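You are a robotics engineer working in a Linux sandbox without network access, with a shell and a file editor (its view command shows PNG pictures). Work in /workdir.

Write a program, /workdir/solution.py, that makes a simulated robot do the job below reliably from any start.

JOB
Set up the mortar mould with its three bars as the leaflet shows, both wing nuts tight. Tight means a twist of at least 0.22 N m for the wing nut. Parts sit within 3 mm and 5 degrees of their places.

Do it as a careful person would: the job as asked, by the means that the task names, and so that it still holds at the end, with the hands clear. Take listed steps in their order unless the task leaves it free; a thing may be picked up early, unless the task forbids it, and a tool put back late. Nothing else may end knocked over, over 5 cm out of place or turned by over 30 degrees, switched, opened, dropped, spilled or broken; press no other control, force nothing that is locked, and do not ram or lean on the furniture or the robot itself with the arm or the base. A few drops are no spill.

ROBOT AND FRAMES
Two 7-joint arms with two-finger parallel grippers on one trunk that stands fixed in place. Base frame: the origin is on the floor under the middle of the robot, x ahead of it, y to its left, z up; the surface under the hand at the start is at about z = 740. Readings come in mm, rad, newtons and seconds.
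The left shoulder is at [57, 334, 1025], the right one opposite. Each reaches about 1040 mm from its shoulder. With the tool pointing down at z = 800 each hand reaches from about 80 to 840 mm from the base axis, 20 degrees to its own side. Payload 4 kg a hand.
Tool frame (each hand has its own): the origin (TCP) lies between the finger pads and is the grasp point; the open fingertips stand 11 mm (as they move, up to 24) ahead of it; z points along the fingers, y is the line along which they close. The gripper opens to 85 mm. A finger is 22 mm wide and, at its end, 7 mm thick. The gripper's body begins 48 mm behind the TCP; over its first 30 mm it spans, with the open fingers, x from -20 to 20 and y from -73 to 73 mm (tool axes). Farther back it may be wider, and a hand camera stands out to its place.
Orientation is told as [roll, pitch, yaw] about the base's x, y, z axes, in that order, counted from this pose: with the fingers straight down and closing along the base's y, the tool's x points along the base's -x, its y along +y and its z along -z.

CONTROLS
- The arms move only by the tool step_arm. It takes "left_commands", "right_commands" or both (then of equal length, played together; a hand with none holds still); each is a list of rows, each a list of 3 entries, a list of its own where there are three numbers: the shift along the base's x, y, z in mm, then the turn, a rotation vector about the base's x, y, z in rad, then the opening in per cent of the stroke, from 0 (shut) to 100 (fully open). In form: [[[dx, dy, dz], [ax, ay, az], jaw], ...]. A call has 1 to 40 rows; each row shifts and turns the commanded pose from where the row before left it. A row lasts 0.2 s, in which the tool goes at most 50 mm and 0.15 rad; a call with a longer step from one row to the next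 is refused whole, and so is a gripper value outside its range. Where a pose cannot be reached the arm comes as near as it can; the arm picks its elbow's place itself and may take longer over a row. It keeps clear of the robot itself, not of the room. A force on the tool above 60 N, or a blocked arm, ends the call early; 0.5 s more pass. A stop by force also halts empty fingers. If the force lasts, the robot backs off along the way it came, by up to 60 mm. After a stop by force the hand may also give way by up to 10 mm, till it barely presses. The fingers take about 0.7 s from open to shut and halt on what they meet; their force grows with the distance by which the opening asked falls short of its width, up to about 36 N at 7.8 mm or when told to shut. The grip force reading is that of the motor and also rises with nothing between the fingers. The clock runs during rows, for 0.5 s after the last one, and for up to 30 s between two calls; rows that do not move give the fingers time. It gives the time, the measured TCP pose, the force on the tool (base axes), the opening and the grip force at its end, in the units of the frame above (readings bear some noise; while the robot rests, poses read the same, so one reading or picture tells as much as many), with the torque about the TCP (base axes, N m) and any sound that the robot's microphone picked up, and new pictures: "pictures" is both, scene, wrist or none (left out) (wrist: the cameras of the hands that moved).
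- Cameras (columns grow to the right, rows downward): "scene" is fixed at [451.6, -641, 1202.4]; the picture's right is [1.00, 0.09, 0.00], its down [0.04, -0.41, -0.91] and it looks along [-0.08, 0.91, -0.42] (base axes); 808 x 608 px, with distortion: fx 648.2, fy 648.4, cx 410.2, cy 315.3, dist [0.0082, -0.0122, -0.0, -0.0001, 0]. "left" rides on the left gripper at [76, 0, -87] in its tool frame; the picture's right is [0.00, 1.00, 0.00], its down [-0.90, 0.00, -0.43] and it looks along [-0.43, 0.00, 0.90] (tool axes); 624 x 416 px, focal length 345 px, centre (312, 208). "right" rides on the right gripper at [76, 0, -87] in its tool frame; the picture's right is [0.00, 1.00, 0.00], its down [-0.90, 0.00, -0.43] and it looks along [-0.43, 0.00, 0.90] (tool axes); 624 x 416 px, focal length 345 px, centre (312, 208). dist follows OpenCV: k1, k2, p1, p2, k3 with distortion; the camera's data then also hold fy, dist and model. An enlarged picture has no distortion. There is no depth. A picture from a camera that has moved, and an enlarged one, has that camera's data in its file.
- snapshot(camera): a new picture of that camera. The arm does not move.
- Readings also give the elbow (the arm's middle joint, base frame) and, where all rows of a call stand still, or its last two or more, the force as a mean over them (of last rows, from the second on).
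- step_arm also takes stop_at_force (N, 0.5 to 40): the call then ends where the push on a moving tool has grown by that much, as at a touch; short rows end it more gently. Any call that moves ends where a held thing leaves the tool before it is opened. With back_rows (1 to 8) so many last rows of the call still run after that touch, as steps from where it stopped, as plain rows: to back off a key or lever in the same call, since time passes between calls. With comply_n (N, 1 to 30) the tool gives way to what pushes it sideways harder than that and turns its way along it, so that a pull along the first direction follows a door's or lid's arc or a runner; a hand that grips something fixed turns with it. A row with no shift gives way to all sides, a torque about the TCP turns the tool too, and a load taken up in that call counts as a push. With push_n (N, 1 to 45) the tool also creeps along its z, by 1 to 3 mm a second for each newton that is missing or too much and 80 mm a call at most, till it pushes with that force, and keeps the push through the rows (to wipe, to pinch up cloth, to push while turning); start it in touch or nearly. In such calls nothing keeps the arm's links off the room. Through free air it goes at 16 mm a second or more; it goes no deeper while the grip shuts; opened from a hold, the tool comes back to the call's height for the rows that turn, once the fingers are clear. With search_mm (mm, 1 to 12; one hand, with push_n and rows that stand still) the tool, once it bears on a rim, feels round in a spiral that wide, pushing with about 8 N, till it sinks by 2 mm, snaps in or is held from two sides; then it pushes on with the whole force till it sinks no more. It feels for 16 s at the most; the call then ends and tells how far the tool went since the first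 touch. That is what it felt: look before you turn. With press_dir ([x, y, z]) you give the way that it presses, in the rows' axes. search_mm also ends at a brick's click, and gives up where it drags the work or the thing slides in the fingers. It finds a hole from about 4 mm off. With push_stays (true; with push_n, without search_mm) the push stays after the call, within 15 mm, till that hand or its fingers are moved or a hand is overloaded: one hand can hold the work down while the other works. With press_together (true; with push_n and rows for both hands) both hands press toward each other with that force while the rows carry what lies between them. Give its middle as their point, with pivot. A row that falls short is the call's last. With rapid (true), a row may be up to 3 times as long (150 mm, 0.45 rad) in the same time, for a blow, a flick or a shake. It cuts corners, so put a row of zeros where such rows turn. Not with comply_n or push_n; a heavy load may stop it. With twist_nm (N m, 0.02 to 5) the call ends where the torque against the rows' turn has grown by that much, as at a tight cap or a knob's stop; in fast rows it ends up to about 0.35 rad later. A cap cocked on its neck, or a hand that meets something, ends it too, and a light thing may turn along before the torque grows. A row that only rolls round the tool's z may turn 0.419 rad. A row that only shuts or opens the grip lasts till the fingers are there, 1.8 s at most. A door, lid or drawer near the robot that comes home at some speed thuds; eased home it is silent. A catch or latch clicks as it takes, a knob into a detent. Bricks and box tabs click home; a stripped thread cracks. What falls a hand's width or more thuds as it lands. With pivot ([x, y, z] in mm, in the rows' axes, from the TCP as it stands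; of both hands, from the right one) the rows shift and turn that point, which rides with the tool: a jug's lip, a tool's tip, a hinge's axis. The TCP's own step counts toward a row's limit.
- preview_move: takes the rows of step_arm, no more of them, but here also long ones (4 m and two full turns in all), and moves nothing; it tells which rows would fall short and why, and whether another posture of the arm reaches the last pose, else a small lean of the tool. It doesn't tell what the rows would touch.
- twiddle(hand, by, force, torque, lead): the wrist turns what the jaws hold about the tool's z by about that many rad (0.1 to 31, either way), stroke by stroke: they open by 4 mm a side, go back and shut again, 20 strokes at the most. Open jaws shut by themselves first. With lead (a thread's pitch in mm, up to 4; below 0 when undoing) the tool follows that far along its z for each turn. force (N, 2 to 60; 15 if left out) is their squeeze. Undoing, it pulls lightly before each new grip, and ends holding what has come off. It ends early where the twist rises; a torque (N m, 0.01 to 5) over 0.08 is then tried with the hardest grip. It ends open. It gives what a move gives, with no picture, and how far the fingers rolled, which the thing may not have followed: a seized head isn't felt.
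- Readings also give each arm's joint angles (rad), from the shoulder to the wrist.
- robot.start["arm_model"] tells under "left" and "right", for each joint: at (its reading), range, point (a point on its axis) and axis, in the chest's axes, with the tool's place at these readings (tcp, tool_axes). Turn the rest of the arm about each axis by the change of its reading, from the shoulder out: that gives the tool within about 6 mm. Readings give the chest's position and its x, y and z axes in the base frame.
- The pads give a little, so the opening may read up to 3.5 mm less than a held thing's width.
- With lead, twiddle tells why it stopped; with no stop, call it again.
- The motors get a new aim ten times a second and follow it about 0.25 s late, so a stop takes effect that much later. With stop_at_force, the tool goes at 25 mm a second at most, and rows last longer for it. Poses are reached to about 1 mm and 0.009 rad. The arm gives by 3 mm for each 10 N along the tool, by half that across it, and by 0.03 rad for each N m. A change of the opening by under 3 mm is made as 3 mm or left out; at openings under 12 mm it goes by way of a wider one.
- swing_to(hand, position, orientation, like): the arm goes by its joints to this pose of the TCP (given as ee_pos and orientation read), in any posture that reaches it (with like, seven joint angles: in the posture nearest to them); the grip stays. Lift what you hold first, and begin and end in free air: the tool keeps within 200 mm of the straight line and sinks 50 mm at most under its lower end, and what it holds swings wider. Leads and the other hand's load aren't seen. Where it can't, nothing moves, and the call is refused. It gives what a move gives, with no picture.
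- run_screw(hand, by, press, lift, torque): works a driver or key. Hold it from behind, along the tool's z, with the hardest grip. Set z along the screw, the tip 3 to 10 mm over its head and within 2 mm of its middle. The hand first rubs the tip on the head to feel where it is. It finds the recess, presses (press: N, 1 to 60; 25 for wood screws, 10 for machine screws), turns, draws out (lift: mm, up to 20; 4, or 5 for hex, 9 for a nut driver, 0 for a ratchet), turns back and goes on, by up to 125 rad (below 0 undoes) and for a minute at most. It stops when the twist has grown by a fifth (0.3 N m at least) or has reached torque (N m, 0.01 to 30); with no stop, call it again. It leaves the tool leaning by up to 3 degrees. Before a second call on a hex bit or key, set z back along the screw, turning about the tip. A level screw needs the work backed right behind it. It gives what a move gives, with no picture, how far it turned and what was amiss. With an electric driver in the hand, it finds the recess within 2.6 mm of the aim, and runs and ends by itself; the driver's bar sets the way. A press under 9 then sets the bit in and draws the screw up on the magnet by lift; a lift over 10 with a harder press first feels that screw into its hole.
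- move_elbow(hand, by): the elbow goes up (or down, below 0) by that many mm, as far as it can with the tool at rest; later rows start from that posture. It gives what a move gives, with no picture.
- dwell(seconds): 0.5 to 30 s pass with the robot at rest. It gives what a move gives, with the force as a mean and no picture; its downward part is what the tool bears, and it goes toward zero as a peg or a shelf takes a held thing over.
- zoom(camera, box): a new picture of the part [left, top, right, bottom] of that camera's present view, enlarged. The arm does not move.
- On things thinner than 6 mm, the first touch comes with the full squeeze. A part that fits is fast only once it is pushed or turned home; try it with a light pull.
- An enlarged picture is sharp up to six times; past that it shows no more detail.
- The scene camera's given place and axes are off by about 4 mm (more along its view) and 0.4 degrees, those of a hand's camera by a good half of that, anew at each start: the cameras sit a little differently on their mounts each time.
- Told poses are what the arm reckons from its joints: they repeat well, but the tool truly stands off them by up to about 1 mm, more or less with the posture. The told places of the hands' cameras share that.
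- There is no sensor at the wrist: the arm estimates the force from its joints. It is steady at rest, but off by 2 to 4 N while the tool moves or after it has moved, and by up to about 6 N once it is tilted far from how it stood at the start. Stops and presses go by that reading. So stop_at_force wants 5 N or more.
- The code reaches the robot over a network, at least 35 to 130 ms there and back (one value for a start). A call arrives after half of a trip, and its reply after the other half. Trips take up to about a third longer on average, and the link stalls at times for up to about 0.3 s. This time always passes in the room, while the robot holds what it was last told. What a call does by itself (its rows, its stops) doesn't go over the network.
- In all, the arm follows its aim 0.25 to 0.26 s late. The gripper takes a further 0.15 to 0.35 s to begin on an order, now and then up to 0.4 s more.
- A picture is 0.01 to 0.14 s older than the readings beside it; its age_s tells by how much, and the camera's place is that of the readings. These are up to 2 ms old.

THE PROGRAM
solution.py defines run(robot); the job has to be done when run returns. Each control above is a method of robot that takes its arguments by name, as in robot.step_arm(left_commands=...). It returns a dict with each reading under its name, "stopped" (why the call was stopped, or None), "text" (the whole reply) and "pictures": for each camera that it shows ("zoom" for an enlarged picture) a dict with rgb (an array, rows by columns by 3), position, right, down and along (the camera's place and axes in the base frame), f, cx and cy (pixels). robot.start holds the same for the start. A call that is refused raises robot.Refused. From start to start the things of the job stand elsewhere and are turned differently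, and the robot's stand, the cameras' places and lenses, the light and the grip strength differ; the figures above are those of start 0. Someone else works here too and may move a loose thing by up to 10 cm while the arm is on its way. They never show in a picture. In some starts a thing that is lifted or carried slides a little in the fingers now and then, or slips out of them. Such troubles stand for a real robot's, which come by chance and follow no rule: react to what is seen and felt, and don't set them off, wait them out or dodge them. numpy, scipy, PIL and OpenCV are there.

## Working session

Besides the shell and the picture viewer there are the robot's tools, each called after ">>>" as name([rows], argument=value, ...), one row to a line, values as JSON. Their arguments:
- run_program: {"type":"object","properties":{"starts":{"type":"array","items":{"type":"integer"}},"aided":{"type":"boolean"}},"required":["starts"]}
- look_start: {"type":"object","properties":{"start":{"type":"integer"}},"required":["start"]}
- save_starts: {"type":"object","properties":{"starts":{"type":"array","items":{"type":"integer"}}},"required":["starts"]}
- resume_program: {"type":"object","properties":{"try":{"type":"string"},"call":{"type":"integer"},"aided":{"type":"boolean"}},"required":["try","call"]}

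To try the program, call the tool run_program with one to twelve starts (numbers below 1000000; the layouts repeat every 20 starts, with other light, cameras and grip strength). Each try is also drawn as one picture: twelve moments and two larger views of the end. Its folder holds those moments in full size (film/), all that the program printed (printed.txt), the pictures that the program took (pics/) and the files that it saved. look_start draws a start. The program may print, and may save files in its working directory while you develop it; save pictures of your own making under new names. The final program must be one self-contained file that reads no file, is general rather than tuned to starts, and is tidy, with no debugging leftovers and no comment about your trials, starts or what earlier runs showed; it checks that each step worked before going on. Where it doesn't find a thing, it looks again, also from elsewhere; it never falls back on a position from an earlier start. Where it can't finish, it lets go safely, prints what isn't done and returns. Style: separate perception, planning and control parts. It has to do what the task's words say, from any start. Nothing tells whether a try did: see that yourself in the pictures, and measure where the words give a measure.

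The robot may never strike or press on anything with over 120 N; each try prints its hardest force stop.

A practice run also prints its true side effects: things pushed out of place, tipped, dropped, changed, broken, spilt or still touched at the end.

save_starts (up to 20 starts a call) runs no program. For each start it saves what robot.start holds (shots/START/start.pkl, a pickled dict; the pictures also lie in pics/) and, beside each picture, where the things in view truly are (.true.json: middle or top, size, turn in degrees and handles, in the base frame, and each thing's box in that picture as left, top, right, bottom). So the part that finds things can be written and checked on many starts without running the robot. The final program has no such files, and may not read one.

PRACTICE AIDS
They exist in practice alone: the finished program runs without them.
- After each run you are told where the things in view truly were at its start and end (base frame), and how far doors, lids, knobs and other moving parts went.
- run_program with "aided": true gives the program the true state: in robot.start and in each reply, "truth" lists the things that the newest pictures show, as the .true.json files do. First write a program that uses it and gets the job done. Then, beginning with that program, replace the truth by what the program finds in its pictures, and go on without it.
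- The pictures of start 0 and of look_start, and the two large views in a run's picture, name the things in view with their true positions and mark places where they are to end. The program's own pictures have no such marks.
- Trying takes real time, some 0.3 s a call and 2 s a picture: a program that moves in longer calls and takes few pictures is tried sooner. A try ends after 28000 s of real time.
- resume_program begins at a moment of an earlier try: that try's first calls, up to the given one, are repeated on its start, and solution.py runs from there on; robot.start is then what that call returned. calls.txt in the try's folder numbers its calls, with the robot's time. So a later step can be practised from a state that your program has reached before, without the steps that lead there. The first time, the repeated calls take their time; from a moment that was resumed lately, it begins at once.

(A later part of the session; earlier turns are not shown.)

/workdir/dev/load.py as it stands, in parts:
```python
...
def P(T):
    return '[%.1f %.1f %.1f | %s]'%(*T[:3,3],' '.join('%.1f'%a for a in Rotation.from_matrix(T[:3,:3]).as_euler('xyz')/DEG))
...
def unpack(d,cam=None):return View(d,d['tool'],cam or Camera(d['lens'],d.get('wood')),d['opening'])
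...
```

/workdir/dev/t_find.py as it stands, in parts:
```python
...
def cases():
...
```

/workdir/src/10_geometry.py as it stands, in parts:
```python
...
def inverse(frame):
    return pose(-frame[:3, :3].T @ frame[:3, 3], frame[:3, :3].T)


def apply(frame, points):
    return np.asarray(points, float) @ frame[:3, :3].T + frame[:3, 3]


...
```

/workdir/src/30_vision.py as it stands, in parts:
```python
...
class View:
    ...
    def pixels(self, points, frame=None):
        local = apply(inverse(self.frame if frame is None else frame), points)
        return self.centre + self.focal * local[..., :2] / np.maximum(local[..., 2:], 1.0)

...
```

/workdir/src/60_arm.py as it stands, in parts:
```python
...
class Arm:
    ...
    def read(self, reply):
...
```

>>> resume_program(try="030_start8", call=665)

```text
start 8: the program ran to its end; ended at 1548 s after 17 calls; force stops 0; side effects: bm nut0 is still touched; picture: runs/032_start8/film.png
truly, at the start (base frame, mm): mould base middle [623.0, 96.0, 788.0], turned -71.0 degrees; grooved wall middle [421.0, 417.0, 760.0], turned 95.0 degrees; grooved wall middle [468.0, 322.0, 760.0], turned -96.0 degrees; brass divider middle [427.0, -117.0, 766.0], turned -82.0 degrees; brass divider middle [434.0, -160.0, 766.0], turned -82.0 degrees; brass divider middle [440.0, -204.0, 766.0], turned -82.0 degrees; brass divider middle [446.0, -247.0, 766.0], turned -82.0 degrees; red hopper frame middle [731.0, 407.0, 748.0], turned -163.0 degrees; blue bar guide middle [438.0, 79.0, 746.0], turned -84.0 degrees; black collared bar middle [655.0, -186.0, 788.0], turned -92.0 degrees; yellow collared bar middle [652.0, -241.0, 788.0], turned -92.0 degrees; black collared bar middle [657.0,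 -131.0, 788.0], turned -92.0 degrees; wing nut middle [369.0, 113.0, 748.0], turned -133.0 degrees; wing nut middle [519.0, -137.0, 748.0], turned 7.0 degrees; divider holder middle [437.0, -182.0, 749.0], turned -82.0 degrees; bar holder middle [655.0, -186.0, 756.0], turned -92.0 degrees
truly, at the end (base frame, mm): mould base middle [624.0, 96.0, 788.0], turned -72.0 degrees; grooved wall middle [599.0, 88.0, 772.0], turned -72.0 degrees; grooved wall middle [649.0, 104.0, 772.0], turned 108.0 degrees; brass divider middle [647.0, 28.0, 772.0], turned 108.0 degrees; brass divider middle [632.0, 73.0, 772.0], turned -72.0 degrees; brass divider middle [617.0, 119.0, 772.0], turned -71.0 degrees; brass divider middle [601.0, 164.0, 772.0], turned -72.0 degrees; red hopper frame middle [624.0, 95.0, 800.0], turned -72.0 degrees; blue bar guide middle [624.0, 96.0, 814.0], turned 109.0 degrees; black collared bar middle [655.0, -186.0, 788.0], turned -92.0 degrees; yellow collared bar middle [652.0, -241.0, 788.0], turned -92.0 degrees; black collared bar middle [657.0, -131.0, 788.0], turned -92.0 degrees; wing nut middle [500.0, 139.0, 762.0], turned 132.0 degrees; wing nut middle [658.0, -9.0, 832.0], turned 124.0 degrees; divider holder middle [437.0, -182.0, 749.0], turned -82.0 degrees; leaflet middle [865.0, 105.0, 873.0], turned -82.0 degrees
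at [505.0 138.9 763.8 | 180.0 0.1 117.7] low 0.2 [ 0.1 -0.1  4.2]
  asked 22 opening 21.4 low 0.1 [1.7 0.9 4.2]
  asked 0 opening 17.9 low 0.1 [1.5 0.8 4.9]
  lifted 17.6
```

View /workdir/runs/032_start8/x.png

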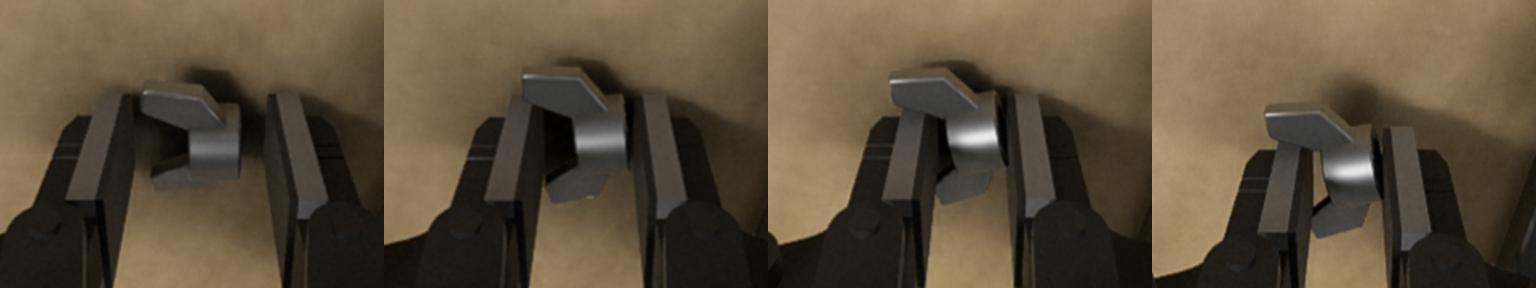

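```bash
cd /workdir && awk '$1>=600 && $1<=900' runs/030_start8/log.txt | grep -v "  #" | cut -c1-170 | sed -n 1,70p
```

```text
610 1362s revise10 edge 580.00 3 views; lost ['wing nut']
610 1362s   accept wing nut 0.45 [461.5 103.2 739.8 | -0.0 -0.0 -68.8] | rejected wing nut 0.29 wing nut 0.26 wing nut 0.22
610 1362s   revised in 11s; lost []
610 1362s plan 0.0s wing nut left 0.05 grip[0.0 0.0 27.4 | 180.0 0.0 -0.0] 0
622 1401s picked F[ 1.4  0.5 -1.8] M[ 0.    0.02 -0.04] op16.8 q7 0.58
622 1401s DROP wing nut at row 17
623 1406s   ~ ['heard: thud']
623 1406s PRINT Setback with a wing nut on its stud: the left arm stopped: the wing nut slipped out.
639 1437s revise11 edge 580.00 3 views; lost ['wing nut']
639 1437s   accept  | rejected wing nut 0.13
639 1437s   accept wing nut 0.30 [502.8 151.0 752.9 | 121.7 0.0 -96.2] | rejected wing nut 0.30 wing nut 0.17 wing nut 0.17
639 1437s   revised in 12s; lost []
639 1437s plan 0.0s none wing nut
639 1437s plan 0.0s none wing nut
639 1437s plan 0.6s wing nut right 1.75 grip[0.0 19.7 9.0 | 0.0 73.3 -90.0] 24
639 1437s plan 0.0s none wing nut
639 1437s plan 0.2s wing nut right 2.08 grip[0.0 14.8 26.3 | 180.0 40.0 90.0] 25
639 1437s plan 0.0s wing nut left 0.00 grip[0.0 0.0 27.4 | 180.0 0.0 180.0] 0
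649 1473s PRINT Setback with a wing nut on its stud: the fingers missed the wing nut.
665 1504s revise12 edge 580.00 3 views; lost ['wing nut']
665 1504s   accept wing nut 0.37 [512.2 144.5 748.4 | -90.0 0.0 117.4] | rejected wing nut 0.12 wing nut 0.11 wing nut 0.11
665 1504s   revised in 12s; lost []
665 1504s plan 0.0s none wing nut
665 1504s plan 0.3s wing nut right 2.25 grip[-0.0 -14.8 26.3 | 180.0 40.0 -90.0] 31
665 1504s plan 0.0s wing nut left 0.00 grip[0.0 0.0 27.4 | 180.0 0.0 180.0] 0
677 1544s PRINT Setback with a wing nut on its stud: the fingers missed the wing nut.
693 1576s revise13 edge 580.00 3 views; lost ['wing nut']
693 1576s   accept wing nut 0.40 [510.4 153.8 748.4 | -90.0 0.0 74.8] | rejected wing nut 0.15 wing nut 0.12 wing nut 0.12
693 1576s   revised in 11s; lost []
693 1576s plan 0.0s none wing nut
693 1576s plan 0.4s wing nut right 2.03 grip[0.0 -14.8 26.3 | -180.0 40.0 -90.0] 31
693 1576s plan 0.0s wing nut left 0.00 grip[0.0 0.0 27.4 | 180.0 0.0 180.0] 0
704 1612s PRINT Setback with a wing nut on its stud: the fingers missed the wing nut.
720 1646s revise14 edge 580.00 3 views; lost ['wing nut']
720 1646s   accept wing nut 0.35 [536.2 166.4 739.8 | 0.0 0.0 105.5] | rejected wing nut 0.22 wing nut 0.21 wing nut 0.11
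720 1646s   revised in 10s; lost []
720 1646s plan 0.0s none wing nut
720 1646s plan 0.3s wing nut left 0.52 grip[0.0 -0.4 31.1 | 180.0 -15.0 90.0] 12
720 1646s plan 0.0s wing nut left 0.01 grip[0.0 0.0 27.4 | 180.0 0.0 -0.0] 0
728 1668s picked F[ 1.1  0.9 -1.8] M[-0.22  0.1   0.06] op39.8 q7 2.36
739 1690s set down wing nut [540.0 330.0 740.0 | 0.0 0.0 0.0]
739 1690s plan 0.0s wing nut left 0.01 grip[0.0 0.0 27.4 | 180.0 0.0 -0.0] 0
748 1706s picked F[ 1.   0.3 -1.1] M[-0.05  0.18 -0.01] op16.8 q7 -0.17
755 1718s   ! step_arm stopped in row 10 (left hand): the force on the tool changed by as much as was asked; the commanded pose now lies on the row's line, as far along a
755 1718s inserted [ 0.4 -0.1  8.3  2.3 -2.7 -0.1] F[0.3 0.2 0.2] M[-0.17 -0.02  0.01] op16.8 q7 -1.97
759 1723s   above_seat wing nut 6.55
776 1768s   ! step_arm stopped in row 8 (left hand): the torque grew by the amount asked; the commanded pose is now the measured one [] [588.6, 201.1, 848.0] [0.1, 0.5, -
820 1885s   screwed: twist 0.05 in 61 calls
820 1885s == 10 both wing nuts tight
821 1885s   above_seat wing nut 1.76
872 2014s   ! step_arm stopped in row 7 (left hand): the torque grew by the amount asked; the commanded pose is now the measured one [] [588.9, 200.3, 848.7] [0.6, 0.2, -
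876 2020s   ! step_arm stopped in row 3 (left hand): the torque grew by the amount asked; the commanded pose is now the measured one [] [588.9, 200.4, 848.6] [0.8, -0.9, 
880 2025s   ! step_arm stopped in row 3 (left hand): the torque grew by the amount asked; the commanded pose is now the measured one [] [588.9, 200.5, 848.7] [1.1, -0.2, 
884 2030s   ! step_arm stopped in row 4 (left hand): the torque grew by the amount asked; the commanded pose is now the measured one [] [589.0, 200.7, 848.7] [0.8, 0.0, 0
889 2038s   screwed: twist 0.43 in 68 calls
892 2044s   above_seat wing nut 1.42
```

```bash
cd /workdir && sed -n 648,651p runs/030_start8/calls.txt | cut -c1-300; grep -c . runs/030_start8/calls.txt; grep -n "missed" runs/02[5-9]*/log.txt runs/030*/log.txt | cut -c1-170 | head -30
```

```text
648 1470.6 s step_arm
649 1472.8 s step_arm
650 1474.5 s step_arm
651 1475.9 s step_arm
2346
runs/025_start1/log.txt:166:217 495s PRINT Setback with a wing nut on its stud: the fingers missed the wing nut.
runs/025_start10/log.txt:57:87 226s PRINT Setback with a divider in its grooves: the fingers missed the divider.
runs/025_start10/log.txt:64:106 277s PRINT Setback with a divider in its grooves: the fingers missed the divider.
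runs/025_start10/log.txt:71:125 328s PRINT Setback with a divider in its grooves: the fingers missed the divider.
runs/025_start10/log.txt:82:167 439s PRINT Setback with a divider in its grooves: the fingers missed the divider.
runs/025_start8/log.txt:189:243 568s PRINT Setback with a wing nut on its stud: the fingers missed the wing nut.
runs/025_start8/log.txt:199:264 621s PRINT Setback with a wing nut on its stud: the fingers missed the wing nut.
runs/025_start8/log.txt:210:285 673s PRINT Setback with a wing nut on its stud: the fingers missed the wing nut.
runs/028_start12/log.txt:271:365 827s PRINT Setback with a wing nut on its stud: the fingers missed the wing nut.
runs/028_start14/log.txt:135:224 542s PRINT Setback with a divider in its grooves: the fingers missed the divider.
runs/028_start14/log.txt:424:676 1792s PRINT Setback with a wing nut on its stud: the fingers missed the wing nut.
runs/028_start18/log.txt:214:315 726s PRINT Setback with a wing nut on its stud: the fingers missed the wing nut.
runs/028_start18/log.txt:276:368 875s PRINT Setback with a wing nut on its stud: the fingers missed the wing nut.
runs/028_start18/log.txt:329:442 1095s PRINT Setback with a wing nut on its stud: the fingers missed the wing nut.
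runs/028_start18/log.txt:365:486 1219s PRINT Setback with a wing nut on its stud: the fingers missed the wing nut.
runs/029_start16/log.txt:154:244 533s PRINT Setback with a divider in its grooves: the fingers missed the divider.
runs/029_start16/log.txt:296:467 1032s PRINT Setback with a wing nut on its stud: the fingers missed the wing nut.
runs/029_start16/log.txt:373:621 1393s PRINT Setback with a wing nut on its stud: the fingers missed the wing nut.
runs/029_start18/log.txt:245:445 975s PRINT Setback with a wing nut on its stud: the fingers missed the wing nut.
runs/029_start19/log.txt:572:398 984s PRINT Setback with a divider in its grooves: the fingers missed the divider.
runs/029_start19/log.txt:822:878 2238s PRINT Setback with a wing nut on its stud: the fingers missed the wing nut.
runs/029_start2/log.txt:318:561 1254s PRINT Setback with a wing nut on its stud: the fingers missed the wing nut.
runs/029_start2/log.txt:388:694 1545s PRINT Setback with a wing nut on its stud: the fingers missed the wing nut.
runs/029_start2/log.txt:472:748 1686s PRINT Setback with a wing nut on its stud: the fingers missed the wing nut.
runs/029_start2/log.txt:629:1047 2584s PRINT Setback with a wing nut on its stud: the fingers missed the wing nut.
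runs/029_start2/log.txt:655:1101 2742s PRINT Setback with a wing nut on its stud: the fingers missed the wing nut.
runs/029_start5/log.txt:77:157 385s PRINT Setback with a wall on its pins: the fingers missed the wall.
runs/029_start5/log.txt:383:638 1456s PRINT Setback with a wing nut on its stud: the fingers missed the wing nut.
runs/030_start17/log.txt:955:501 1163s PRINT Setback with a wing nut on its stud: the fingers missed the wing nut.
runs/030_start17/log.txt:1025:602 1398s PRINT Setback with a wing nut on its stud: the fingers missed the wing nut.
```

```bash
cd /workdir && awk '$1>=900' runs/030_start8/log.txt | grep -v "  #\|step_arm stopped\|above_seat\|screwed" | cut -c1-190 | sed -n 1,110p
```

```text
950 2181s == 11 the black bar in its hole
950 2181s plan 2.0s black bar right 0.54 grip[-0.7 0.4 81.7 | 180.0 -15.0 -30.0] 11
963 2210s picked F[0.4 0.4 1.1] M[-0.37 -0.17  0.06] op16.8 q7 0.70
963 2210s DROP black bar at row 4
964 2213s   ~ ['heard: thud']
964 2213s PRINT Setback with the black bar in its hole: the right arm stopped: the black bar slipped out.
978 2243s revise15 edge 580.00 3 views; lost ['black bar']
978 2243s   accept  | rejected black bar 0.39 black bar 0.37 black bar 0.02
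978 2243s   accept black bar 0.46 [659.4 -38.0 743.8 | -85.3 -18.5 113.3] | rejected black bar 0.44 black bar 0.15 black bar 0.15
978 2243s   revised in 10s; lost []
978 2243s plan 1.1s black bar right 0.54 grip[0.7 0.4 81.7 | -180.0 -15.0 -150.0] 3
986 2267s picked F[0.8 1.  0. ] M[-0.24  0.   -0.11] op16.8 q7 -1.46
993 2284s inserted [ 0.1  0.5  5.2  4.6  1.4 -1.8] F[-0.2 -1.1  1.9] M[-0.07 -0.04  0.09] op16.8 q7 0.13
997 2289s == 12 the yellow bar in its hole
997 2289s plan 0.9s yellow bar right 0.61 grip[1.7 1.0 82.5 | 180.0 30.0 30.0] 4
1006 2304s picked F[ 0.7  1.  -0.3] M[-0.05 -0.06  0.1 ] op16.8 q7 1.16
1006 2304s DROP yellow bar at row 9
1007 2307s   ~ ['heard: thud']
1007 2307s PRINT Setback with the yellow bar in its hole: the right arm stopped: the yellow bar slipped out.
1021 2335s revise16 edge 580.00 3 views; lost ['yellow bar']
1021 2335s   accept  | rejected yellow bar 0.20 yellow bar 0.00 yellow bar 0.00
1021 2335s   accept  | rejected yellow bar 0.15 yellow bar 0.10 yellow bar 0.03
1021 2335s   accept  | rejected yellow bar 0.04 yellow bar 0.03 yellow bar 0.03
1021 2335s   revised in 19s; lost ['yellow bar']
1049 2415s revise17 edge 580.00 10 views; lost ['yellow bar']
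1049 2415s   accept  | rejected yellow bar 0.00 yellow bar 0.00 yellow bar 0.00
1049 2415s   accept  | rejected yellow bar 0.30 yellow bar 0.30 yellow bar 0.30
1049 2415s   accept  | rejected yellow bar 0.42 yellow bar 0.35 yellow bar 0.27
1049 2415s   revised in 601s; lost ['yellow bar']
1082 2521s revise18 edge 580.00 10 views; lost ['yellow bar']
1082 2521s   accept  | rejected yellow bar 0.00 yellow bar 0.00 yellow bar 0.00
1082 2521s   accept  | rejected yellow bar 0.28 yellow bar 0.28 yellow bar 0.27
1082 2521s   accept  | rejected yellow bar 0.27 yellow bar 0.26 yellow bar 0.26
1082 2521s   revised in 471s; lost ['yellow bar']
1112 2628s revise19 edge 580.00 10 views; lost ['yellow bar']
1112 2628s   accept  | rejected yellow bar 0.00 yellow bar 0.00 yellow bar 0.00
1112 2628s   accept yellow bar 0.28 [974.4 -200.1 748.1 | 89.7 52.6 -94.3] | rejected yellow bar 0.33 yellow bar 0.32 yellow bar 0.27
1112 2628s   revised in 316s; lost []
1112 2628s plan 0.1s yellow bar right 2.35 grip[-17.2 9.9 75.9 | 180.0 -49.8 -30.0] 9
1116 2668s PRINT Setback with the yellow bar in its hole: the yellow bar is not where it was.
1128 2698s revise20 edge 580.00 3 views; lost ['yellow bar']
1128 2698s   accept  | rejected yellow bar 0.00 yellow bar 0.00 yellow bar 0.00
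1128 2698s   accept  | rejected yellow bar 0.22 yellow bar 0.07 yellow bar 0.00
1128 2698s   accept  | rejected yellow bar 0.19 yellow bar 0.00 yellow bar 0.00
1128 2698s   revised in 17s; lost ['yellow bar']
1157 2778s revise21 edge 580.00 10 views; lost ['yellow bar']
1157 2778s   accept  | rejected yellow bar 0.00 yellow bar 0.00 yellow bar 0.00
1157 2778s   accept  | rejected yellow bar 0.39 yellow bar 0.34 yellow bar 0.33
1157 2778s   accept  | rejected yellow bar 0.36 yellow bar 0.34 yellow bar 0.33
1157 2778s   revised in 574s; lost ['yellow bar']
1189 2883s revise22 edge 580.00 10 views; lost ['yellow bar']
1189 2883s   accept  | rejected yellow bar 0.00 yellow bar 0.00 yellow bar 0.00
1189 2883s   accept  | rejected yellow bar 0.29 yellow bar 0.28 yellow bar 0.27
1189 2883s   accept  | rejected yellow bar 0.28 yellow bar 0.28 yellow bar 0.27
1189 2883s   revised in 486s; lost ['yellow bar']
1219 2990s revise23 edge 580.00 10 views; lost ['yellow bar']
1219 2990s   accept  | rejected yellow bar 0.00 yellow bar 0.00 yellow bar 0.00
1219 2990s   accept yellow bar 0.29 [974.8 -187.5 765.8 | -104.4 19.8 84.1] | rejected yellow bar 0.33 yellow bar 0.30 yellow bar 0.29
1219 2990s   revised in 309s; lost []
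1219 2990s plan 0.1s yellow bar right 3.69 grip[-9.1 -15.8 76.4 | -180.0 45.7 -120.0] 6
1226 3032s PRINT Setback with the yellow bar in its hole: the yellow bar is not where it was.
1241 3064s revise24 edge 580.00 3 views; lost ['yellow bar']
1241 3064s   accept  | rejected yellow bar 0.00 yellow bar 0.00 yellow bar 0.00
1241 3064s   accept  | rejected yellow bar 0.18 yellow bar 0.05 yellow bar 0.00
1241 3064s   accept  | rejected yellow bar 0.13 yellow bar 0.08 yellow bar 0.00
1241 3064s   revised in 18s; lost ['yellow bar']
1270 3145s revise25 edge 580.00 10 views; lost ['yellow bar']
1270 3145s   accept  | rejected yellow bar 0.00 yellow bar 0.00 yellow bar 0.00
1270 3145s   accept yellow bar 0.30 [654.1 -184.7 785.6 | 128.2 35.4 50.0] | rejected yellow bar 0.35 yellow bar 0.33 yellow bar 0.23
1270 3145s   revised in 288s; lost []
1270 3145s plan 0.0s none yellow bar
1270 3145s plan 0.1s none yellow bar
1270 3145s plan 2.0s none yellow bar
1270 3145s drag yellow bar [654.1 -184.7 785.6 | 128.2 35.4 50.0]
1278 3196s dragged to [734.1 -184.7 785.6 | 128.2 35.4 50.0]
1285 3212s revise26 edge 580.00 3 views; lost ['yellow bar']
1285 3212s   accept  | rejected yellow bar 0.00 yellow bar 0.00 yellow bar 0.00
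1285 3212s   accept  | rejected yellow bar 0.07 yellow bar 0.06 yellow bar 0.03
1285 3212s   accept  | rejected yellow bar 0.21 yellow bar 0.06 yellow bar 0.06
1285 3212s   revised in 20s; lost ['yellow bar']
1313 3292s revise27 edge 580.00 10 views; lost ['yellow bar']
1313 3292s   accept  | rejected yellow bar 0.00 yellow bar 0.00 yellow bar 0.00
1313 3292s   accept  | rejected yellow bar 0.34 yellow bar 0.34 yellow bar 0.29
1313 3292s   accept  | rejected yellow bar 0.35 yellow bar 0.30 yellow bar 0.28
1313 3292s   revised in 631s; lost ['yellow bar']
1346 3398s revise28 edge 580.00 10 views; lost ['yellow bar']
1346 3398s   accept  | rejected yellow bar 0.00 yellow bar 0.00 yellow bar 0.00
1346 3398s   accept  | rejected yellow bar 0.30 yellow bar 0.27 yellow bar 0.26
1346 3398s   accept  | rejected yellow bar 0.28 yellow bar 0.27 yellow bar 0.27
1346 3398s   revised in 513s; lost ['yellow bar']
1376 3505s revise29 edge 580.00 10 views; lost ['yellow bar']
1376 3505s   accept  | rejected yellow bar 0.00 yellow bar 0.00 yellow bar 0.00
1376 3505s   accept yellow bar 0.27 [657.3 -129.2 786.8 | 161.1 56.7 113.2] | rejected yellow bar 0.38 yellow bar 0.35 yellow bar 0.31
1376 3505s   revised in 316s; lost []
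1376 3505s plan 0.0s none yellow bar
1376 3505s plan 0.2s none yellow bar
1376 3505s plan 2.2s yellow bar right 2.37 grip[-19.5 11.3 57.2 | -0.0 -42.4 150.0] 0
1376 3505s plan 0.1s yellow bar right 3.00 grip[-18.1 0.0 70.2 | 180.0 61.0 180.0] 8
1380 3540s PRINT Setback with the yellow bar in its hole: the yellow bar is not where it was.
1391 3566s revise30 edge 580.00 3 views; lost ['yellow bar']
1391 3566s   accept  | rejected yellow bar 0.00 yellow bar 0.00 yellow bar 0.00
1391 3566s   accept  | rejected yellow bar 0.00 yellow bar 0.00 yellow bar 0.00
1391 3566s   accept  | rejected yellow bar 0.00 yellow bar 0.00 yellow bar 0.00
1391 3566s   revised in 20s; lost ['yellow bar']
1419 3647s revise31 edge 580.00 10 views; lost ['yellow bar']
1419 3647s   accept  | rejected yellow bar 0.00 yellow bar 0.00 yellow bar 0.00
1419 3647s   accept yellow bar 0.29 [656.9 -184.7 802.1 | -165.7 -42.9 32.3] | rejected yellow bar 0.30 yellow bar 0.30 yellow bar 0.29
1419 3647s   revised in 301s; lost []
1419 3647s plan 0.1s none yellow bar
1419 3647s plan 0.1s none yellow bar
```

```bash
cd /workdir && cat > /tmp/a.py <<'E'
exec(open('/workdir/dev/load.py').read())
ims=[]
for r in (17,18,19):
    d=pickle.load(open(f'runs/030_start8/revise{r}.pkl','rb'))
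    if r==17:print([ (t['name'],t['centre']) for t in d['truth']])
    for v in d['views']:
        v=unpack(v);p=np.array([[936,-191,748.]]);q=v.pixels(p)[0]
        if 0<q[0]<624 and 0<q[1]<416 and apply(inverse(v.frame),p)[0,2]>0:
            im=v.rgb.astype(np.uint8)[:,:,::-1].copy();cv2.circle(im,tuple(q.astype(int)),40,(0,0,255),1);ims.append(im);print(r,P(v.frame),q)
while len(ims)%2:ims.append(ims[0]*0)
cv2.imwrite('/tmp/a.png',np.vstack([np.hstack(ims[i:i+2]) for i in range(0,min(6,len(ims)),2)]))
E
python3 /tmp/a.py; cat dev/find_all; cat /tmp/hard; ls dev
```

```text
[('mould base', [624.0, 96.0, 788.0]), ('grooved wall', [599.0, 88.0, 772.0]), ('grooved wall', [649.0, 104.0, 772.0]), ('brass divider', [647.0, 28.0, 772.0]), ('brass divider', [632.0, 73.0, 772.0]), ('brass divider', [617.0, 119.0, 772.0]), ('brass divider', [601.0, 164.0, 772.0]), ('red hopper frame', [624.0, 95.0, 800.0]), ('blue bar guide', [623.0, 95.0, 814.0]), ('black collared bar', [638.0, 49.0, 804.0]), ('yellow collared bar', [936.0, -191.0, 747.0]), ('black collared bar', [620.0, -56.0, 747.0]), ('wing nut', [589.0, 200.0, 830.0]), ('wing nut', [658.0, -9.0, 830.0]), ('bar holder', [654.0, -186.0, 756.0]), ('divider holder', [437.0, -182.0, 749.0])]
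17 [574.8 215.2 1127.9 | 154.5 0.2 -0.1] [553.84 342.76]
17 [572.6 6.6 1123.8 | 154.3 -0.2 -0.3] [607.21 217.8 ]
18 [565.9 263.0 1127.9 | 154.6 0.1 89.7] [  2.34 326.06]
18 [555.0 58.8 1127.8 | 154.7 0.1 89.8] [142.79 331.78]
18 [565.1 -160.5 1123.9 | 154.4 -0.2 89.7] [290.65 326.69]
18 [565.3 -370.7 1124.0 | 154.5 -0.2 89.8] [435.78 326.65]
#!/bin/bash
cd /workdir; export OMP_NUM_THREADS=1 OPENBLAS_NUM_THREADS=1; python3 dev/t_find.py 0/2 "$@" > /tmp/f0.txt & python3 dev/t_find.py 1/2 "$@" > /tmp/f1.txt; wait; cat /tmp/f0.txt /tmp/f1.txt | sort > /tmp/f.txt
grep BAD /tmp/f.txt; awk '{n[$2]++; t[$2]+=$NF; if($3=="OK"){if(!($2 in lo)||$7<lo[$2])lo[$2]=$7; s[$2]+=$7;k[$2]++}; if($9>f[$2])f[$2]=$9} END{for(x in n)printf "%s n%d lowtrue %.2f meantrue %.2f highfalse %.2f t%.0f\n",x,n[x],lo[x],s[x]/k[x],f[x],t[x]/n[x]}' /tmp/f.txt
027_start16:10 028_start16:10 029_start18:3 029_start19:10 029_start19:15 029_start2:19 027_start19:7 029_start19:31 029_start5:4 029_start2:8 029_start3:4 029_start19:27 029_start18:11 029_start19:26 028_start12:22 028_start12:2
__pycache__
cal0.pkl
cases.json
ed.py
find_all
harness.py
lib0.py
load.py
meas.py
mont.py
t_find.py
t_offline.py
t_plan.py
t_revise.py
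x_nut.py
```

View /tmp/a.png

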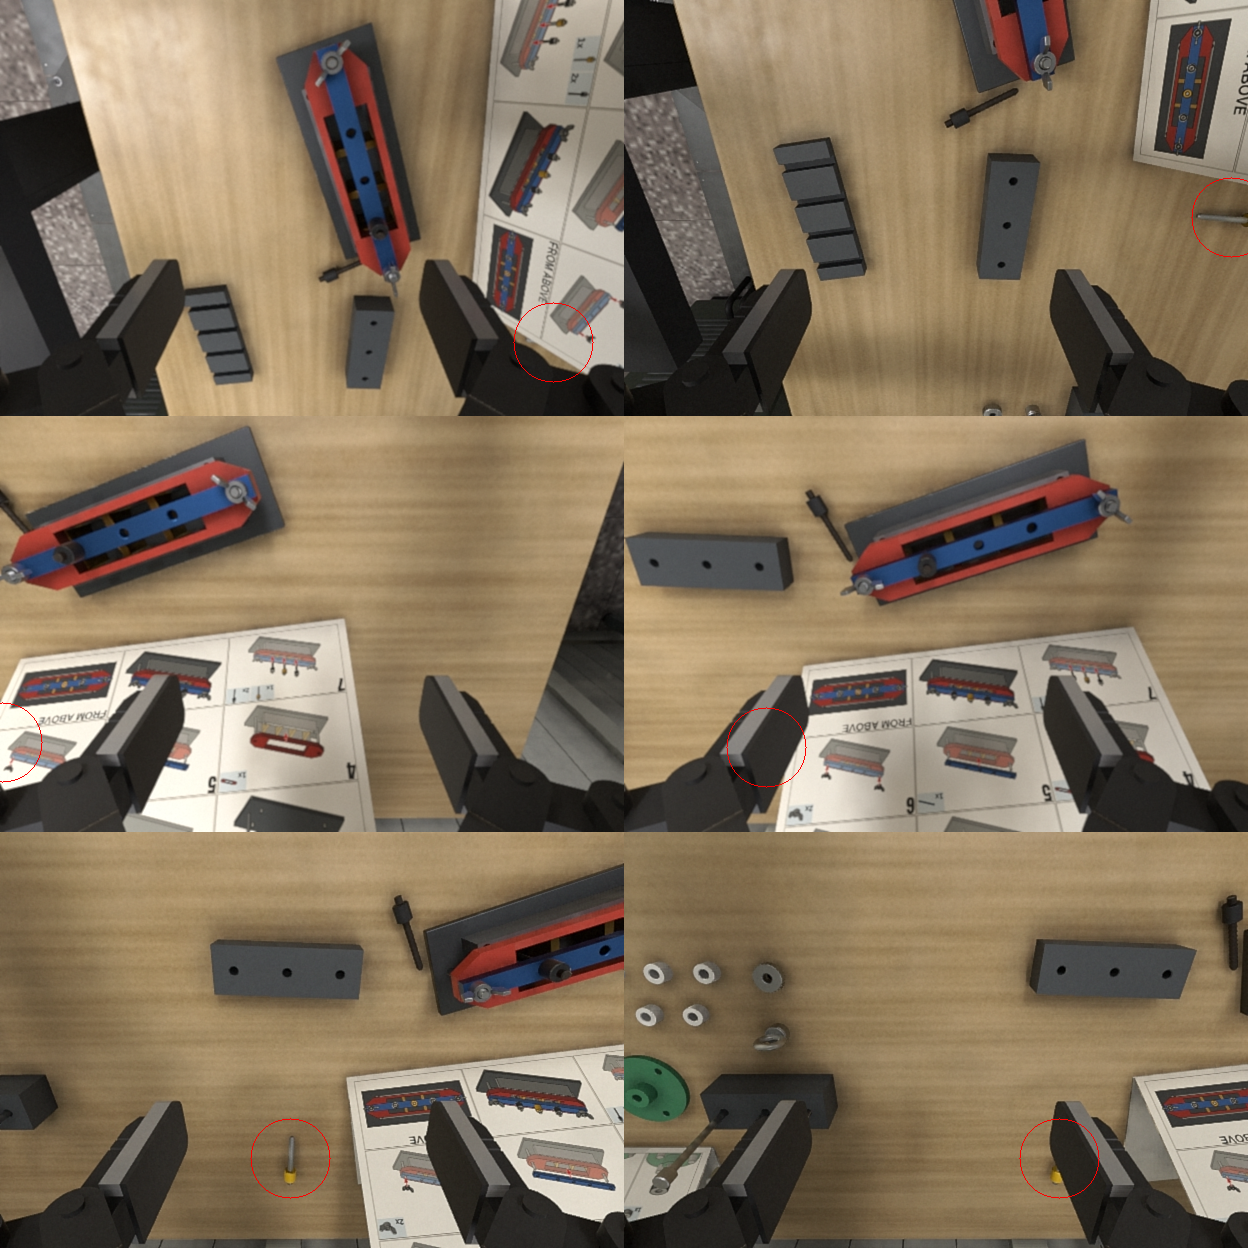

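```bash
cd /workdir && cat > /tmp/a.py <<'E'
exec(open('/workdir/dev/load.py').read())
ims=[]
for r in (15,16):
    d=pickle.load(open(f'runs/030_start8/revise{r}.pkl','rb'))
    print([ (t['name'],t['centre']) for t in d['truth'] if 'bar' in t['name']])
    for v in d['views'][:2]:ims.append(v['rgb'][:,:,::-1])
cv2.imwrite('/tmp/a.png',np.vstack([np.hstack(ims[i:i+2]) for i in range(0,4,2)]))
E
python3 /tmp/a.py; awk '$1>=950 && $1<=1008' runs/030_start8/log.txt | cut -c1-170
```

```text
[('blue bar guide', [623.0, 95.0, 814.0]), ('black collared bar', [654.0, -186.0, 788.0]), ('yellow collared bar', [652.0, -241.0, 788.0]), ('black collared bar', [620.0, -56.0, 747.0]), ('bar holder', [654.0, -186.0, 756.0])]
[('blue bar guide', [623.0, 95.0, 814.0]), ('black collared bar', [638.0, 49.0, 804.0]), ('yellow collared bar', [936.0, -191.0, 747.0]), ('black collared bar', [620.0, -56.0, 747.0]), ('bar holder', [654.0, -186.0, 756.0])]
950 2181s   #274 follow_mould mould sup 0.77 n814 [-0.2 -0.2 -1.8  1.5  1.6  0.6]
950 2181s   #275 above_seat wing nut sup 0.85 n141 [-0.2 -0.   0.5 -1.8 -0.7 19.9]
950 2181s   above_seat wing nut 0.52
950 2181s == 11 the black bar in its hole
950 2181s plan 2.0s black bar right 0.54 grip[-0.7 0.4 81.7 | 180.0 -15.0 -30.0] 11
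955 2198s   #276 follow_mould mould sup 0.76 n1483 [-0.7  0.6  0.  -0.2 -0.2  0.2]
958 2201s   #277 follow black bar sup 0.74 n98 [-1.1 -0.6 -0.   5.7 -7.3  0. ]
960 2204s   #278 follow black bar sup 0.76 n107 [-0.2 -0.3 -0.  -3.   3.7 -0. ]
963 2210s picked F[0.4 0.4 1.1] M[-0.37 -0.17  0.06] op16.8 q7 0.70
963 2210s DROP black bar at row 4
964 2213s   ~ ['heard: thud']
964 2213s PRINT Setback with the black bar in its hole: the right arm stopped: the black bar slipped out.
978 2243s revise15 edge 580.00 3 views; lost ['black bar']
978 2243s   accept  | rejected black bar 0.39 black bar 0.37 black bar 0.02
978 2243s   accept black bar 0.46 [659.4 -38.0 743.8 | -85.3 -18.5 113.3] | rejected black bar 0.44 black bar 0.15 black bar 0.15
978 2243s   revised in 10s; lost []
978 2243s plan 1.1s black bar right 0.54 grip[0.7 0.4 81.7 | -180.0 -15.0 -150.0] 3
981 2257s   #279 follow black bar sup 0.83 n95 [-0.  -0.2  0.   0.1 -2.9  0. ]
983 2260s   #280 follow black bar sup 0.81 n109 [-0.   0.5 -0.   2.6 -5.6  0. ]
986 2267s picked F[0.8 1.  0. ] M[-0.24  0.   -0.11] op16.8 q7 -1.46
989 2275s   #281 follow_load black bar sup 0.72 n113 [ 0.7  0.1 -0.9  1.  -6.5 -0. ]
989 2275s   #282 follow_load black bar sup 0.65 n113 [ -3.6  -2.3  -3.9 -45.5  76.5  -0.1]
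989 2275s   #283 follow_mould mould sup 0.74 n276 [ 0.1  0.7  0.7  0.  -0.   1.6]
991 2276s   #284 follow_load black bar sup 0.72 n115 [-1.1 -0.7  0.5 -7.7 11.4  0. ]
991 2276s   #285 follow_load black bar sup 0.72 n115 [-1.1 -0.7  0.5 -7.6 11.4  0. ]
991 2276s   #286 follow_mould mould sup 0.79 n264 [-0.8  0.2  0.5  0.1 -0.1  1.1]
993 2284s inserted [ 0.1  0.5  5.2  4.6  1.4 -1.8] F[-0.2 -1.1  1.9] M[-0.07 -0.04  0.09] op16.8 q7 0.13
997 2289s   #287 follow_mould mould sup 0.76 n274 [ 0.7 -0.1  1.2  0.3 -0.1 -1.7]
997 2289s   #288 above_seat black bar sup 0.81 n103 [ 0.2  0.6 -0.  -0.6  0.  -0. ]
997 2289s   #289 above_seat black bar sup 0.80 n103 [ 0.2  0.3 -0.5 -5.7  1.2 -0. ]
997 2289s   above_seat black bar -0.00
997 2289s == 12 the yellow bar in its hole
997 2289s plan 0.9s yellow bar right 0.61 grip[1.7 1.0 82.5 | 180.0 30.0 30.0] 4
1001 2295s   #290 follow yellow bar sup 0.90 n133 [-1.1 -0.4 -0.  -2.8  2.9  0. ]
1003 2298s   #291 follow yellow bar sup 0.86 n147 [-0.5 -0.3 -0.3 -5.4  7.7  0. ]
1006 2304s picked F[ 0.7  1.  -0.3] M[-0.05 -0.06  0.1 ] op16.8 q7 1.16
1006 2304s DROP yellow bar at row 9
1007 2307s   ~ ['heard: thud']
1007 2307s PRINT Setback with the yellow bar in its hole: the right arm stopped: the yellow bar slipped out.
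```

View /tmp/a.png

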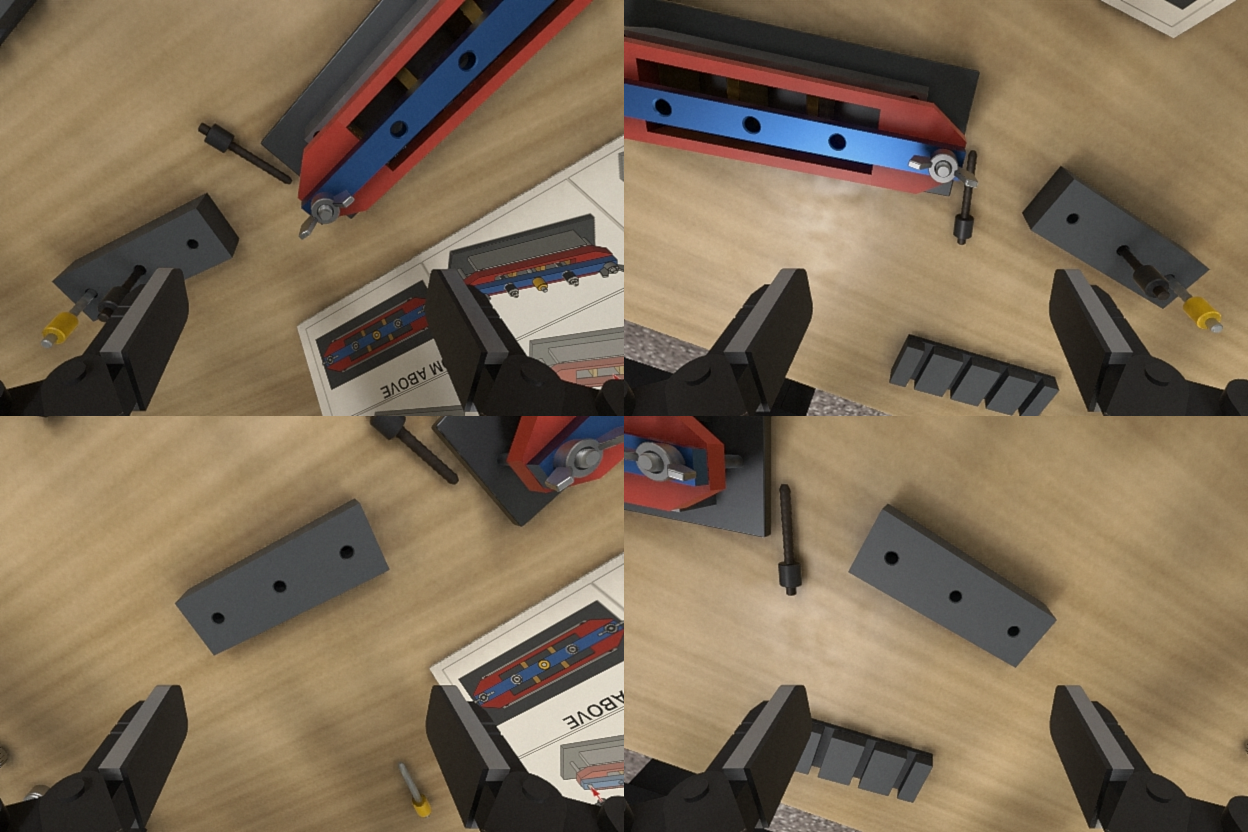

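```bash
cd /workdir && cat dev/t_find.py; python3 -c "
import json;c=json.load(open('dev/cases.json'));print(len(c));print(list(c.items())[:2] if isinstance(c,dict) else c[:2])"; cat dev/t_revise.py; sed -n 1,194p src/30_vision.py
```

```text
exec(open('/workdir/dev/load.py').read())
NAME={'wall':'grooved wall','divider':'brass divider','hopper frame':'red hopper frame','bar guide':'blue bar guide','wing nut':'wing nut','black bar':'black collared bar','yellow bar':'yellow collared bar'}
def cases():
    for f in sorted(_g.glob('/workdir/runs/0[23][0-9]_*/revise*.pkl')):
        d=pickle.load(open(f,'rb'));b=d['bench']
        if len(b['things'])-b['n']!=1 or not d.get('truth') or len(d['views'])!=3:continue
        b=load_bench(b);l=b.lost[0]
        if l.name not in NAME:continue
        T=[np.array(t['centre']) for t in d['truth'] if t['name']==NAME[l.name]]
        T=[c for c in T if all(np.linalg.norm(c-k.middle())>8 for k in b.things if k.shape is l.shape)]
        if len(T)==1:yield f.split('/')[3][:3]+'_start'+f.split('start')[1].split('/')[0]+':'+f.split('revise')[1][:-4],T[0].tolist()
if __name__=='__main__':
    if sys.argv[1]=='list':
        C=list(cases());json.dump(C,open('/workdir/dev/cases.json','w'));print(len(C));sys.exit()
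    C=json.load(open('/workdir/dev/cases.json'));k,m=map(int,sys.argv[1].split('/'))
    if sys.argv[2:]:C=[c for c in C if c[0] in sys.argv[2:]]
    _accept=Bench.accept;got={}
    def accept(self,s,views,*a):
        s=list(s);so=self.solids();s2=[(m*colour_match(x,views,so),x) for m,x in s];_accept(self,s,views,*a);got.setdefault('s',[]).extend(s2)
    Bench.accept=accept
    for a,T in C[k::m]:
        r,n=a.split(':');d=pickle.load(open(f'/workdir/runs/{r}/revise{n}.pkl','rb'));got.clear()
        b=load_bench(d['bench']);b.random=np.random.default_rng(int(os.environ.get('SEED',0)));Vs=[unpack(v) for v in d['views']];l=b.lost[0];t=time.time();p0=l.middle()
        b.revise(Vs,d['area']);S=got['s']
        true=max([m for m,x in S if np.linalg.norm(x.middle()-T)<5],default=0);false=max([m for m,x in S if np.linalg.norm(x.middle()-T)>12],default=0)
        err=np.linalg.norm(l.middle()-T) if l in b.things else -1
        print(a,l.name.replace(' ','_'),'OK' if 0<=err<4 else 'BAD','err %.1f true %.2f false %.2f off %.0f z %.0f t %.0f'%(err,true,false,np.abs(p0-T)[:2].max(),T[2],time.time()-t),flush=True)
227
[['027_start12:2', [449.0, 209.0, 758.0]], ['027_start14:10', [446.0, -112.0, 760.0]]]
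exec(open('/workdir/dev/load.py').read())
_accept=Bench.accept
def accept(self,s,views,*a):
    s=list(s);before=list(self.lost);so=self.solids();s2=[(m*colour_match(x,views,so),x) for m,x in s];_accept(self,s,views,*a);s=sorted(s2,key=lambda p:-p[0])
    got=[t for t in before if t not in self.lost];used=[any(x.frame is t.frame for t in got) for m,x in s]
    if s:print('    ','; '.join('%s %.2f %s'%(x.name[-6:],m,(x.middle().round(),P(x.frame).split('|')[1]) if len(before)<5 else '') for (m,x),u in zip(s,used) if u),'| rej',' '.join('%s %.2f'%(x.name[-6:],m) for (m,x) in [p for p,u in zip(s,used) if not u][:3]))
Bench.accept=accept
ims=[]
for a in sys.argv[1:]:
    r,n=a.split(':');d=pickle.load(open(f'/workdir/runs/{r}/revise{n}.pkl','rb'))
    b=load_bench(d['bench']);Vs=[unpack(v) for v in d['views']];lost=list(b.lost);t=time.time()
    print(a,[x.name for x in lost] if len(lost)<5 else 'all');b.revise(Vs,d['area'])
    print('     %.0fs lost'%(time.time()-t),[x.name for x in b.lost],[(x.name,[o.name for o in b.things if x.lies_on(o)]) for x in b.things if x.holder is None and any(map(x.lies_on,b.things))])
    if len(lost)<5:
        for v in Vs[:2]:ims.append(draw(v,[Trace(v,x.shape,x.frame,b.solids(x)).search(2) for x in lost if x in b.things]))
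if ims:mont('/tmp/a.png',ims,4,470)


# ======================================================================================
# Perception: fitting the models to the edges in a picture
# ======================================================================================


def log_colours(rgb):
    """Two tints, log(red / green) and log(blue / green), and the lightness of each pixel."""
    logs = np.log(cv2.GaussianBlur(rgb, (0, 0), 0.7) + 6)
    return np.dstack([logs[..., 0] - logs[..., 1], logs[..., 2] - logs[..., 1], logs.mean(axis=2)])


def edge_field(image, floor):
    """Edges as vectors at twice their angle, of length 1 where they are well above the floor."""
    image = np.atleast_3d(image)
    across, down = (ndimage.correlate1d(image, (-1, 0, 1), axis) for axis in (1, 0))
    strength = np.sum(across ** 2 + down ** 2, axis=2, keepdims=True) + floor ** 2
    return np.dstack([np.sum(across ** 2 - down ** 2, axis=2),
                      np.sum(2 * across * down, axis=2)]) / strength


@dataclass
class Camera:
    """A hand's camera: its pose in the tool frame and the colour that it sees the table in."""
    lens: np.ndarray
    wood: np.ndarray = None


class View:
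    """A picture of a hand's camera with its pose and the fingers that are in its way."""

    def __init__(self, picture, tool, camera, opening):
        self.rgb = np.ascontiguousarray(picture["rgb"]).astype(np.float32)
        self.tool, self.camera, self.opening = tool, camera, opening
        self.focal = picture["f"]
        self.centre = np.array([picture["cx"], picture["cy"]]) - 0.5
        self.size = np.array(self.rgb.shape[1::-1])
        self.blockers = [solid.moved(tool) for solid in finger_solids(opening) + [PALM]]

    @property
    def frame(self):
        return self.tool @ self.camera.lens

    @cached_property
    def tints(self):
        return (log_colours(self.rgb) - self.camera.wood).astype(np.float32)

    @cached_property
    def edges(self):
        return edge_field(np.log(cv2.GaussianBlur(self.rgb, (0, 0), 1.0) + 12), 0.12).astype(np.float32)

    def pixels(self, points, frame=None):
        local = apply(inverse(self.frame if frame is None else frame), points)
        return self.centre + self.focal * local[..., :2] / np.maximum(local[..., 2:], 1.0)

    def colours(self, pixels, image=None):
        pixels = np.asarray(pixels, np.float32)
        grid = pixels.reshape(len(pixels), -1, 2)
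        values = cv2.remap(self.rgb if image is None else image, grid[..., 0], grid[..., 1],
                           cv2.INTER_LINEAR, borderMode=cv2.BORDER_REPLICATE)
        return values.reshape(*pixels.shape[:-1], -1)

    def shows(self, points, solids=(), fingers=True):
        """Which points are in the picture with nothing in front of them."""
        pixels, eye = self.pixels(points), self.frame[:3, 3]
        clear = np.all((pixels > 3) & (pixels < self.size - 4), axis=1)
        for group, margin in ((self.blockers if fingers else (), 1.0), (solids, -0.25)):
            for solid in group:
                clear[clear] = solid.entry(eye, points[clear], margin) == 1
        return clear


class Trace:
    """The edges of a shape at a pose, as a view should show them, and what it does show there."""

    STEP = 0.5
    FAINTEST = 2.0

    def __init__(self, view, shape, frame, others=()):
        self.view = view
        points, tangents, tags = shape.outline(apply(inverse(frame), view.frame[:3, 3]),
                                               1 / view.focal)
        keep = view.shows(apply(frame, points), shape.solids_at(frame) + list(others),
                          fingers=shape.name != "pads")
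        self.points, self.tags = points[keep], tags[keep]
        self.pixels = view.pixels(apply(frame, self.points))
        self.along = unit(view.pixels(apply(frame, self.points + 0.1 * tangents[keep])) - self.pixels)
        self.normals = self.along[:, ::-1] * (1, -1)
        self.targets, self.weights = self.pixels, np.zeros(len(self.points))

    def merit(self, frames):
        """For each of the poses: on how many of the points the view has an edge of their slant."""
        if not len(self.points):
            return np.zeros(len(frames))
        points = apply_all(frames, self.points)
        x, y = self.normals.T
        slant = np.column_stack([x * x - y * y, 2 * x * y])
        return np.sum(self.view.colours(self.view.pixels(points), self.view.edges) * slant, axis=(1, 2))

    def search(self, reach):
        """Finds the likeliest edge within reach (pixels) of each point."""
        if not len(self.points):
            return self
        offsets = np.arange(-reach - 1, reach + 1.01, self.STEP)
        line = self.pixels[:, None] + offsets[:, None] * self.normals[:, None]
        profile = sum(self.view.colours(line + side * self.along[:, None]) for side in (-1, 0, 1)) / 3
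        change = np.linalg.norm(profile[:, 2:] - profile[:, :-2], axis=2) / np.sqrt(3)
        left, middle, right = change[:, :-2], change[:, 1:-1], change[:, 2:]
        peaks = (middle >= left) & (middle > right) & (middle > self.FAINTEST)
        merit = peaks * np.sqrt(middle) * np.exp(-0.5 * (offsets[2:-2] / (0.7 * reach)) ** 2)
        rows, best = np.arange(len(change)), merit.argmax(axis=1)
        left, middle, right = left[rows, best], middle[rows, best], right[rows, best]
        fraction = 0.5 * (left - right) / np.minimum(left - 2 * middle + right, -1e-6)
        found = offsets[best + 2] + self.STEP * np.clip(fraction, -1, 1)
        self.targets = self.pixels + found[:, None] * self.normals
        self.weights = peaks[rows, best] * middle / (middle + 6.0)
        return self

    def misfit(self, frame, camera=None):
        pixels = self.view.pixels(apply(frame, self.points), camera)
        return np.sum((pixels - self.targets) * self.normals, axis=1)


def solve(misfit, weights, start, spread, tolerance):
    """Robust least squares for misfit(x) in pixels, with x known to within spread of zero."""
    steps = np.diag(spread * 1e-3)
    base = misfit(start)
    slopes = np.column_stack([(misfit(start + step) - base) / 1e-3 for step in steps])
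    change = np.zeros(len(start))
    for width in (4 * tolerance, 2 * tolerance, tolerance, tolerance, tolerance):
        weight = weights / (1 + ((base + slopes @ change) / width) ** 2) ** 2
        normal = slopes.T @ (weight[:, None] * slopes) + np.eye(len(start))
        change = -np.linalg.solve(normal, slopes.T @ (weight * base) + start / spread)
    return start + change * spread, np.sqrt(np.diag(np.linalg.inv(normal))) * spread


ON_TABLE = np.array([5.0, 5.0, 0.3, 1e-4, 1e-4, 0.1])


@dataclass
class Fit:
    """A fitted pose, the share of its edges that the views bear out, and how sure each number is."""
    frame: np.ndarray
    support: float
    seen: int
    doubt: np.ndarray


def fit(shape, frame, views, spread=ON_TABLE, others=(), reaches=(5, 3, 2), axes=None, trials=None):
    """Moves the shape onto the edges that the views show.

    spread tells how far it may shift along and turn about the axes (a pose; level by default).
    trials are such shifts and turns, of which the best is the one to start from.
    """
    axes = pose(place_of(frame)) if axes is None else axes
    moved = lambda six: axes @ nudges(six[None])[0] @ inverse(axes) @ frame
    six = np.zeros(6)
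    if trials is not None:
        frames = axes @ nudges(trials) @ inverse(axes) @ frame
        merit = sum(Trace(view, shape, frame, others).merit(frames) for view in views)
        six = trials[np.argmax(merit * np.exp(-0.02 * np.sum((trials / spread) ** 2, axis=1)))]
    for reach in reaches:
        traces = [Trace(view, shape, moved(six), others).search(reach) for view in views]
        weights = np.concatenate([trace.weights for trace in traces])
        if len(weights) < 6:
            return Fit(frame, 0.0, len(weights), spread)
        misfit = lambda six: np.concatenate([trace.misfit(moved(six)) for trace in traces])
        six, doubt = solve(misfit, weights, six, spread, 0.25 * reach)
    close = np.exp(-0.5 * (misfit(six) / (0.4 * reach)) ** 2)
    return Fit(moved(six), np.mean(np.clip(3 * weights - 0.6, 0, 1) * close), len(weights), doubt)


def best_of(fits):
    return max(fits, key=lambda found: found.support)


def lattice(*ranges):
    """All combinations of six numbers, each given as (half its range, its step) or as 0."""
    values = [np.arange(-span[0], span[0] + span[1] / 2, span[1]) if span else [0.0] for span in ranges]
    return np.stack(np.meshgrid(*values), axis=-1).reshape(-1, 6)


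def mount_from_pads(views):
    """Corrects a camera's place on its hand by where it sees the open fingers."""
    camera, opening = views[0].camera, views[0].opening
    rgb = np.median([view.rgb for view in views], axis=0)
    picture = {"rgb": rgb, "f": views[0].focal, "cx": views[0].centre[0] + 0.5,
               "cy": views[0].centre[1] + 0.5}
    found = fit(pads_shape(opening), pose(), [View(picture, pose(), camera, opening)],
                np.array([2.5, 2.5, 4.0, 0.004, 0.004, 0.004]), axes=camera.lens, reaches=(4, 3, 2, 2),
                trials=lattice((7.2, 0.6), (7.2, 0.6), (10.5, 1.5), 0, 0, 0))
    camera.lens = inverse(found.frame) @ camera.lens
    return found
```

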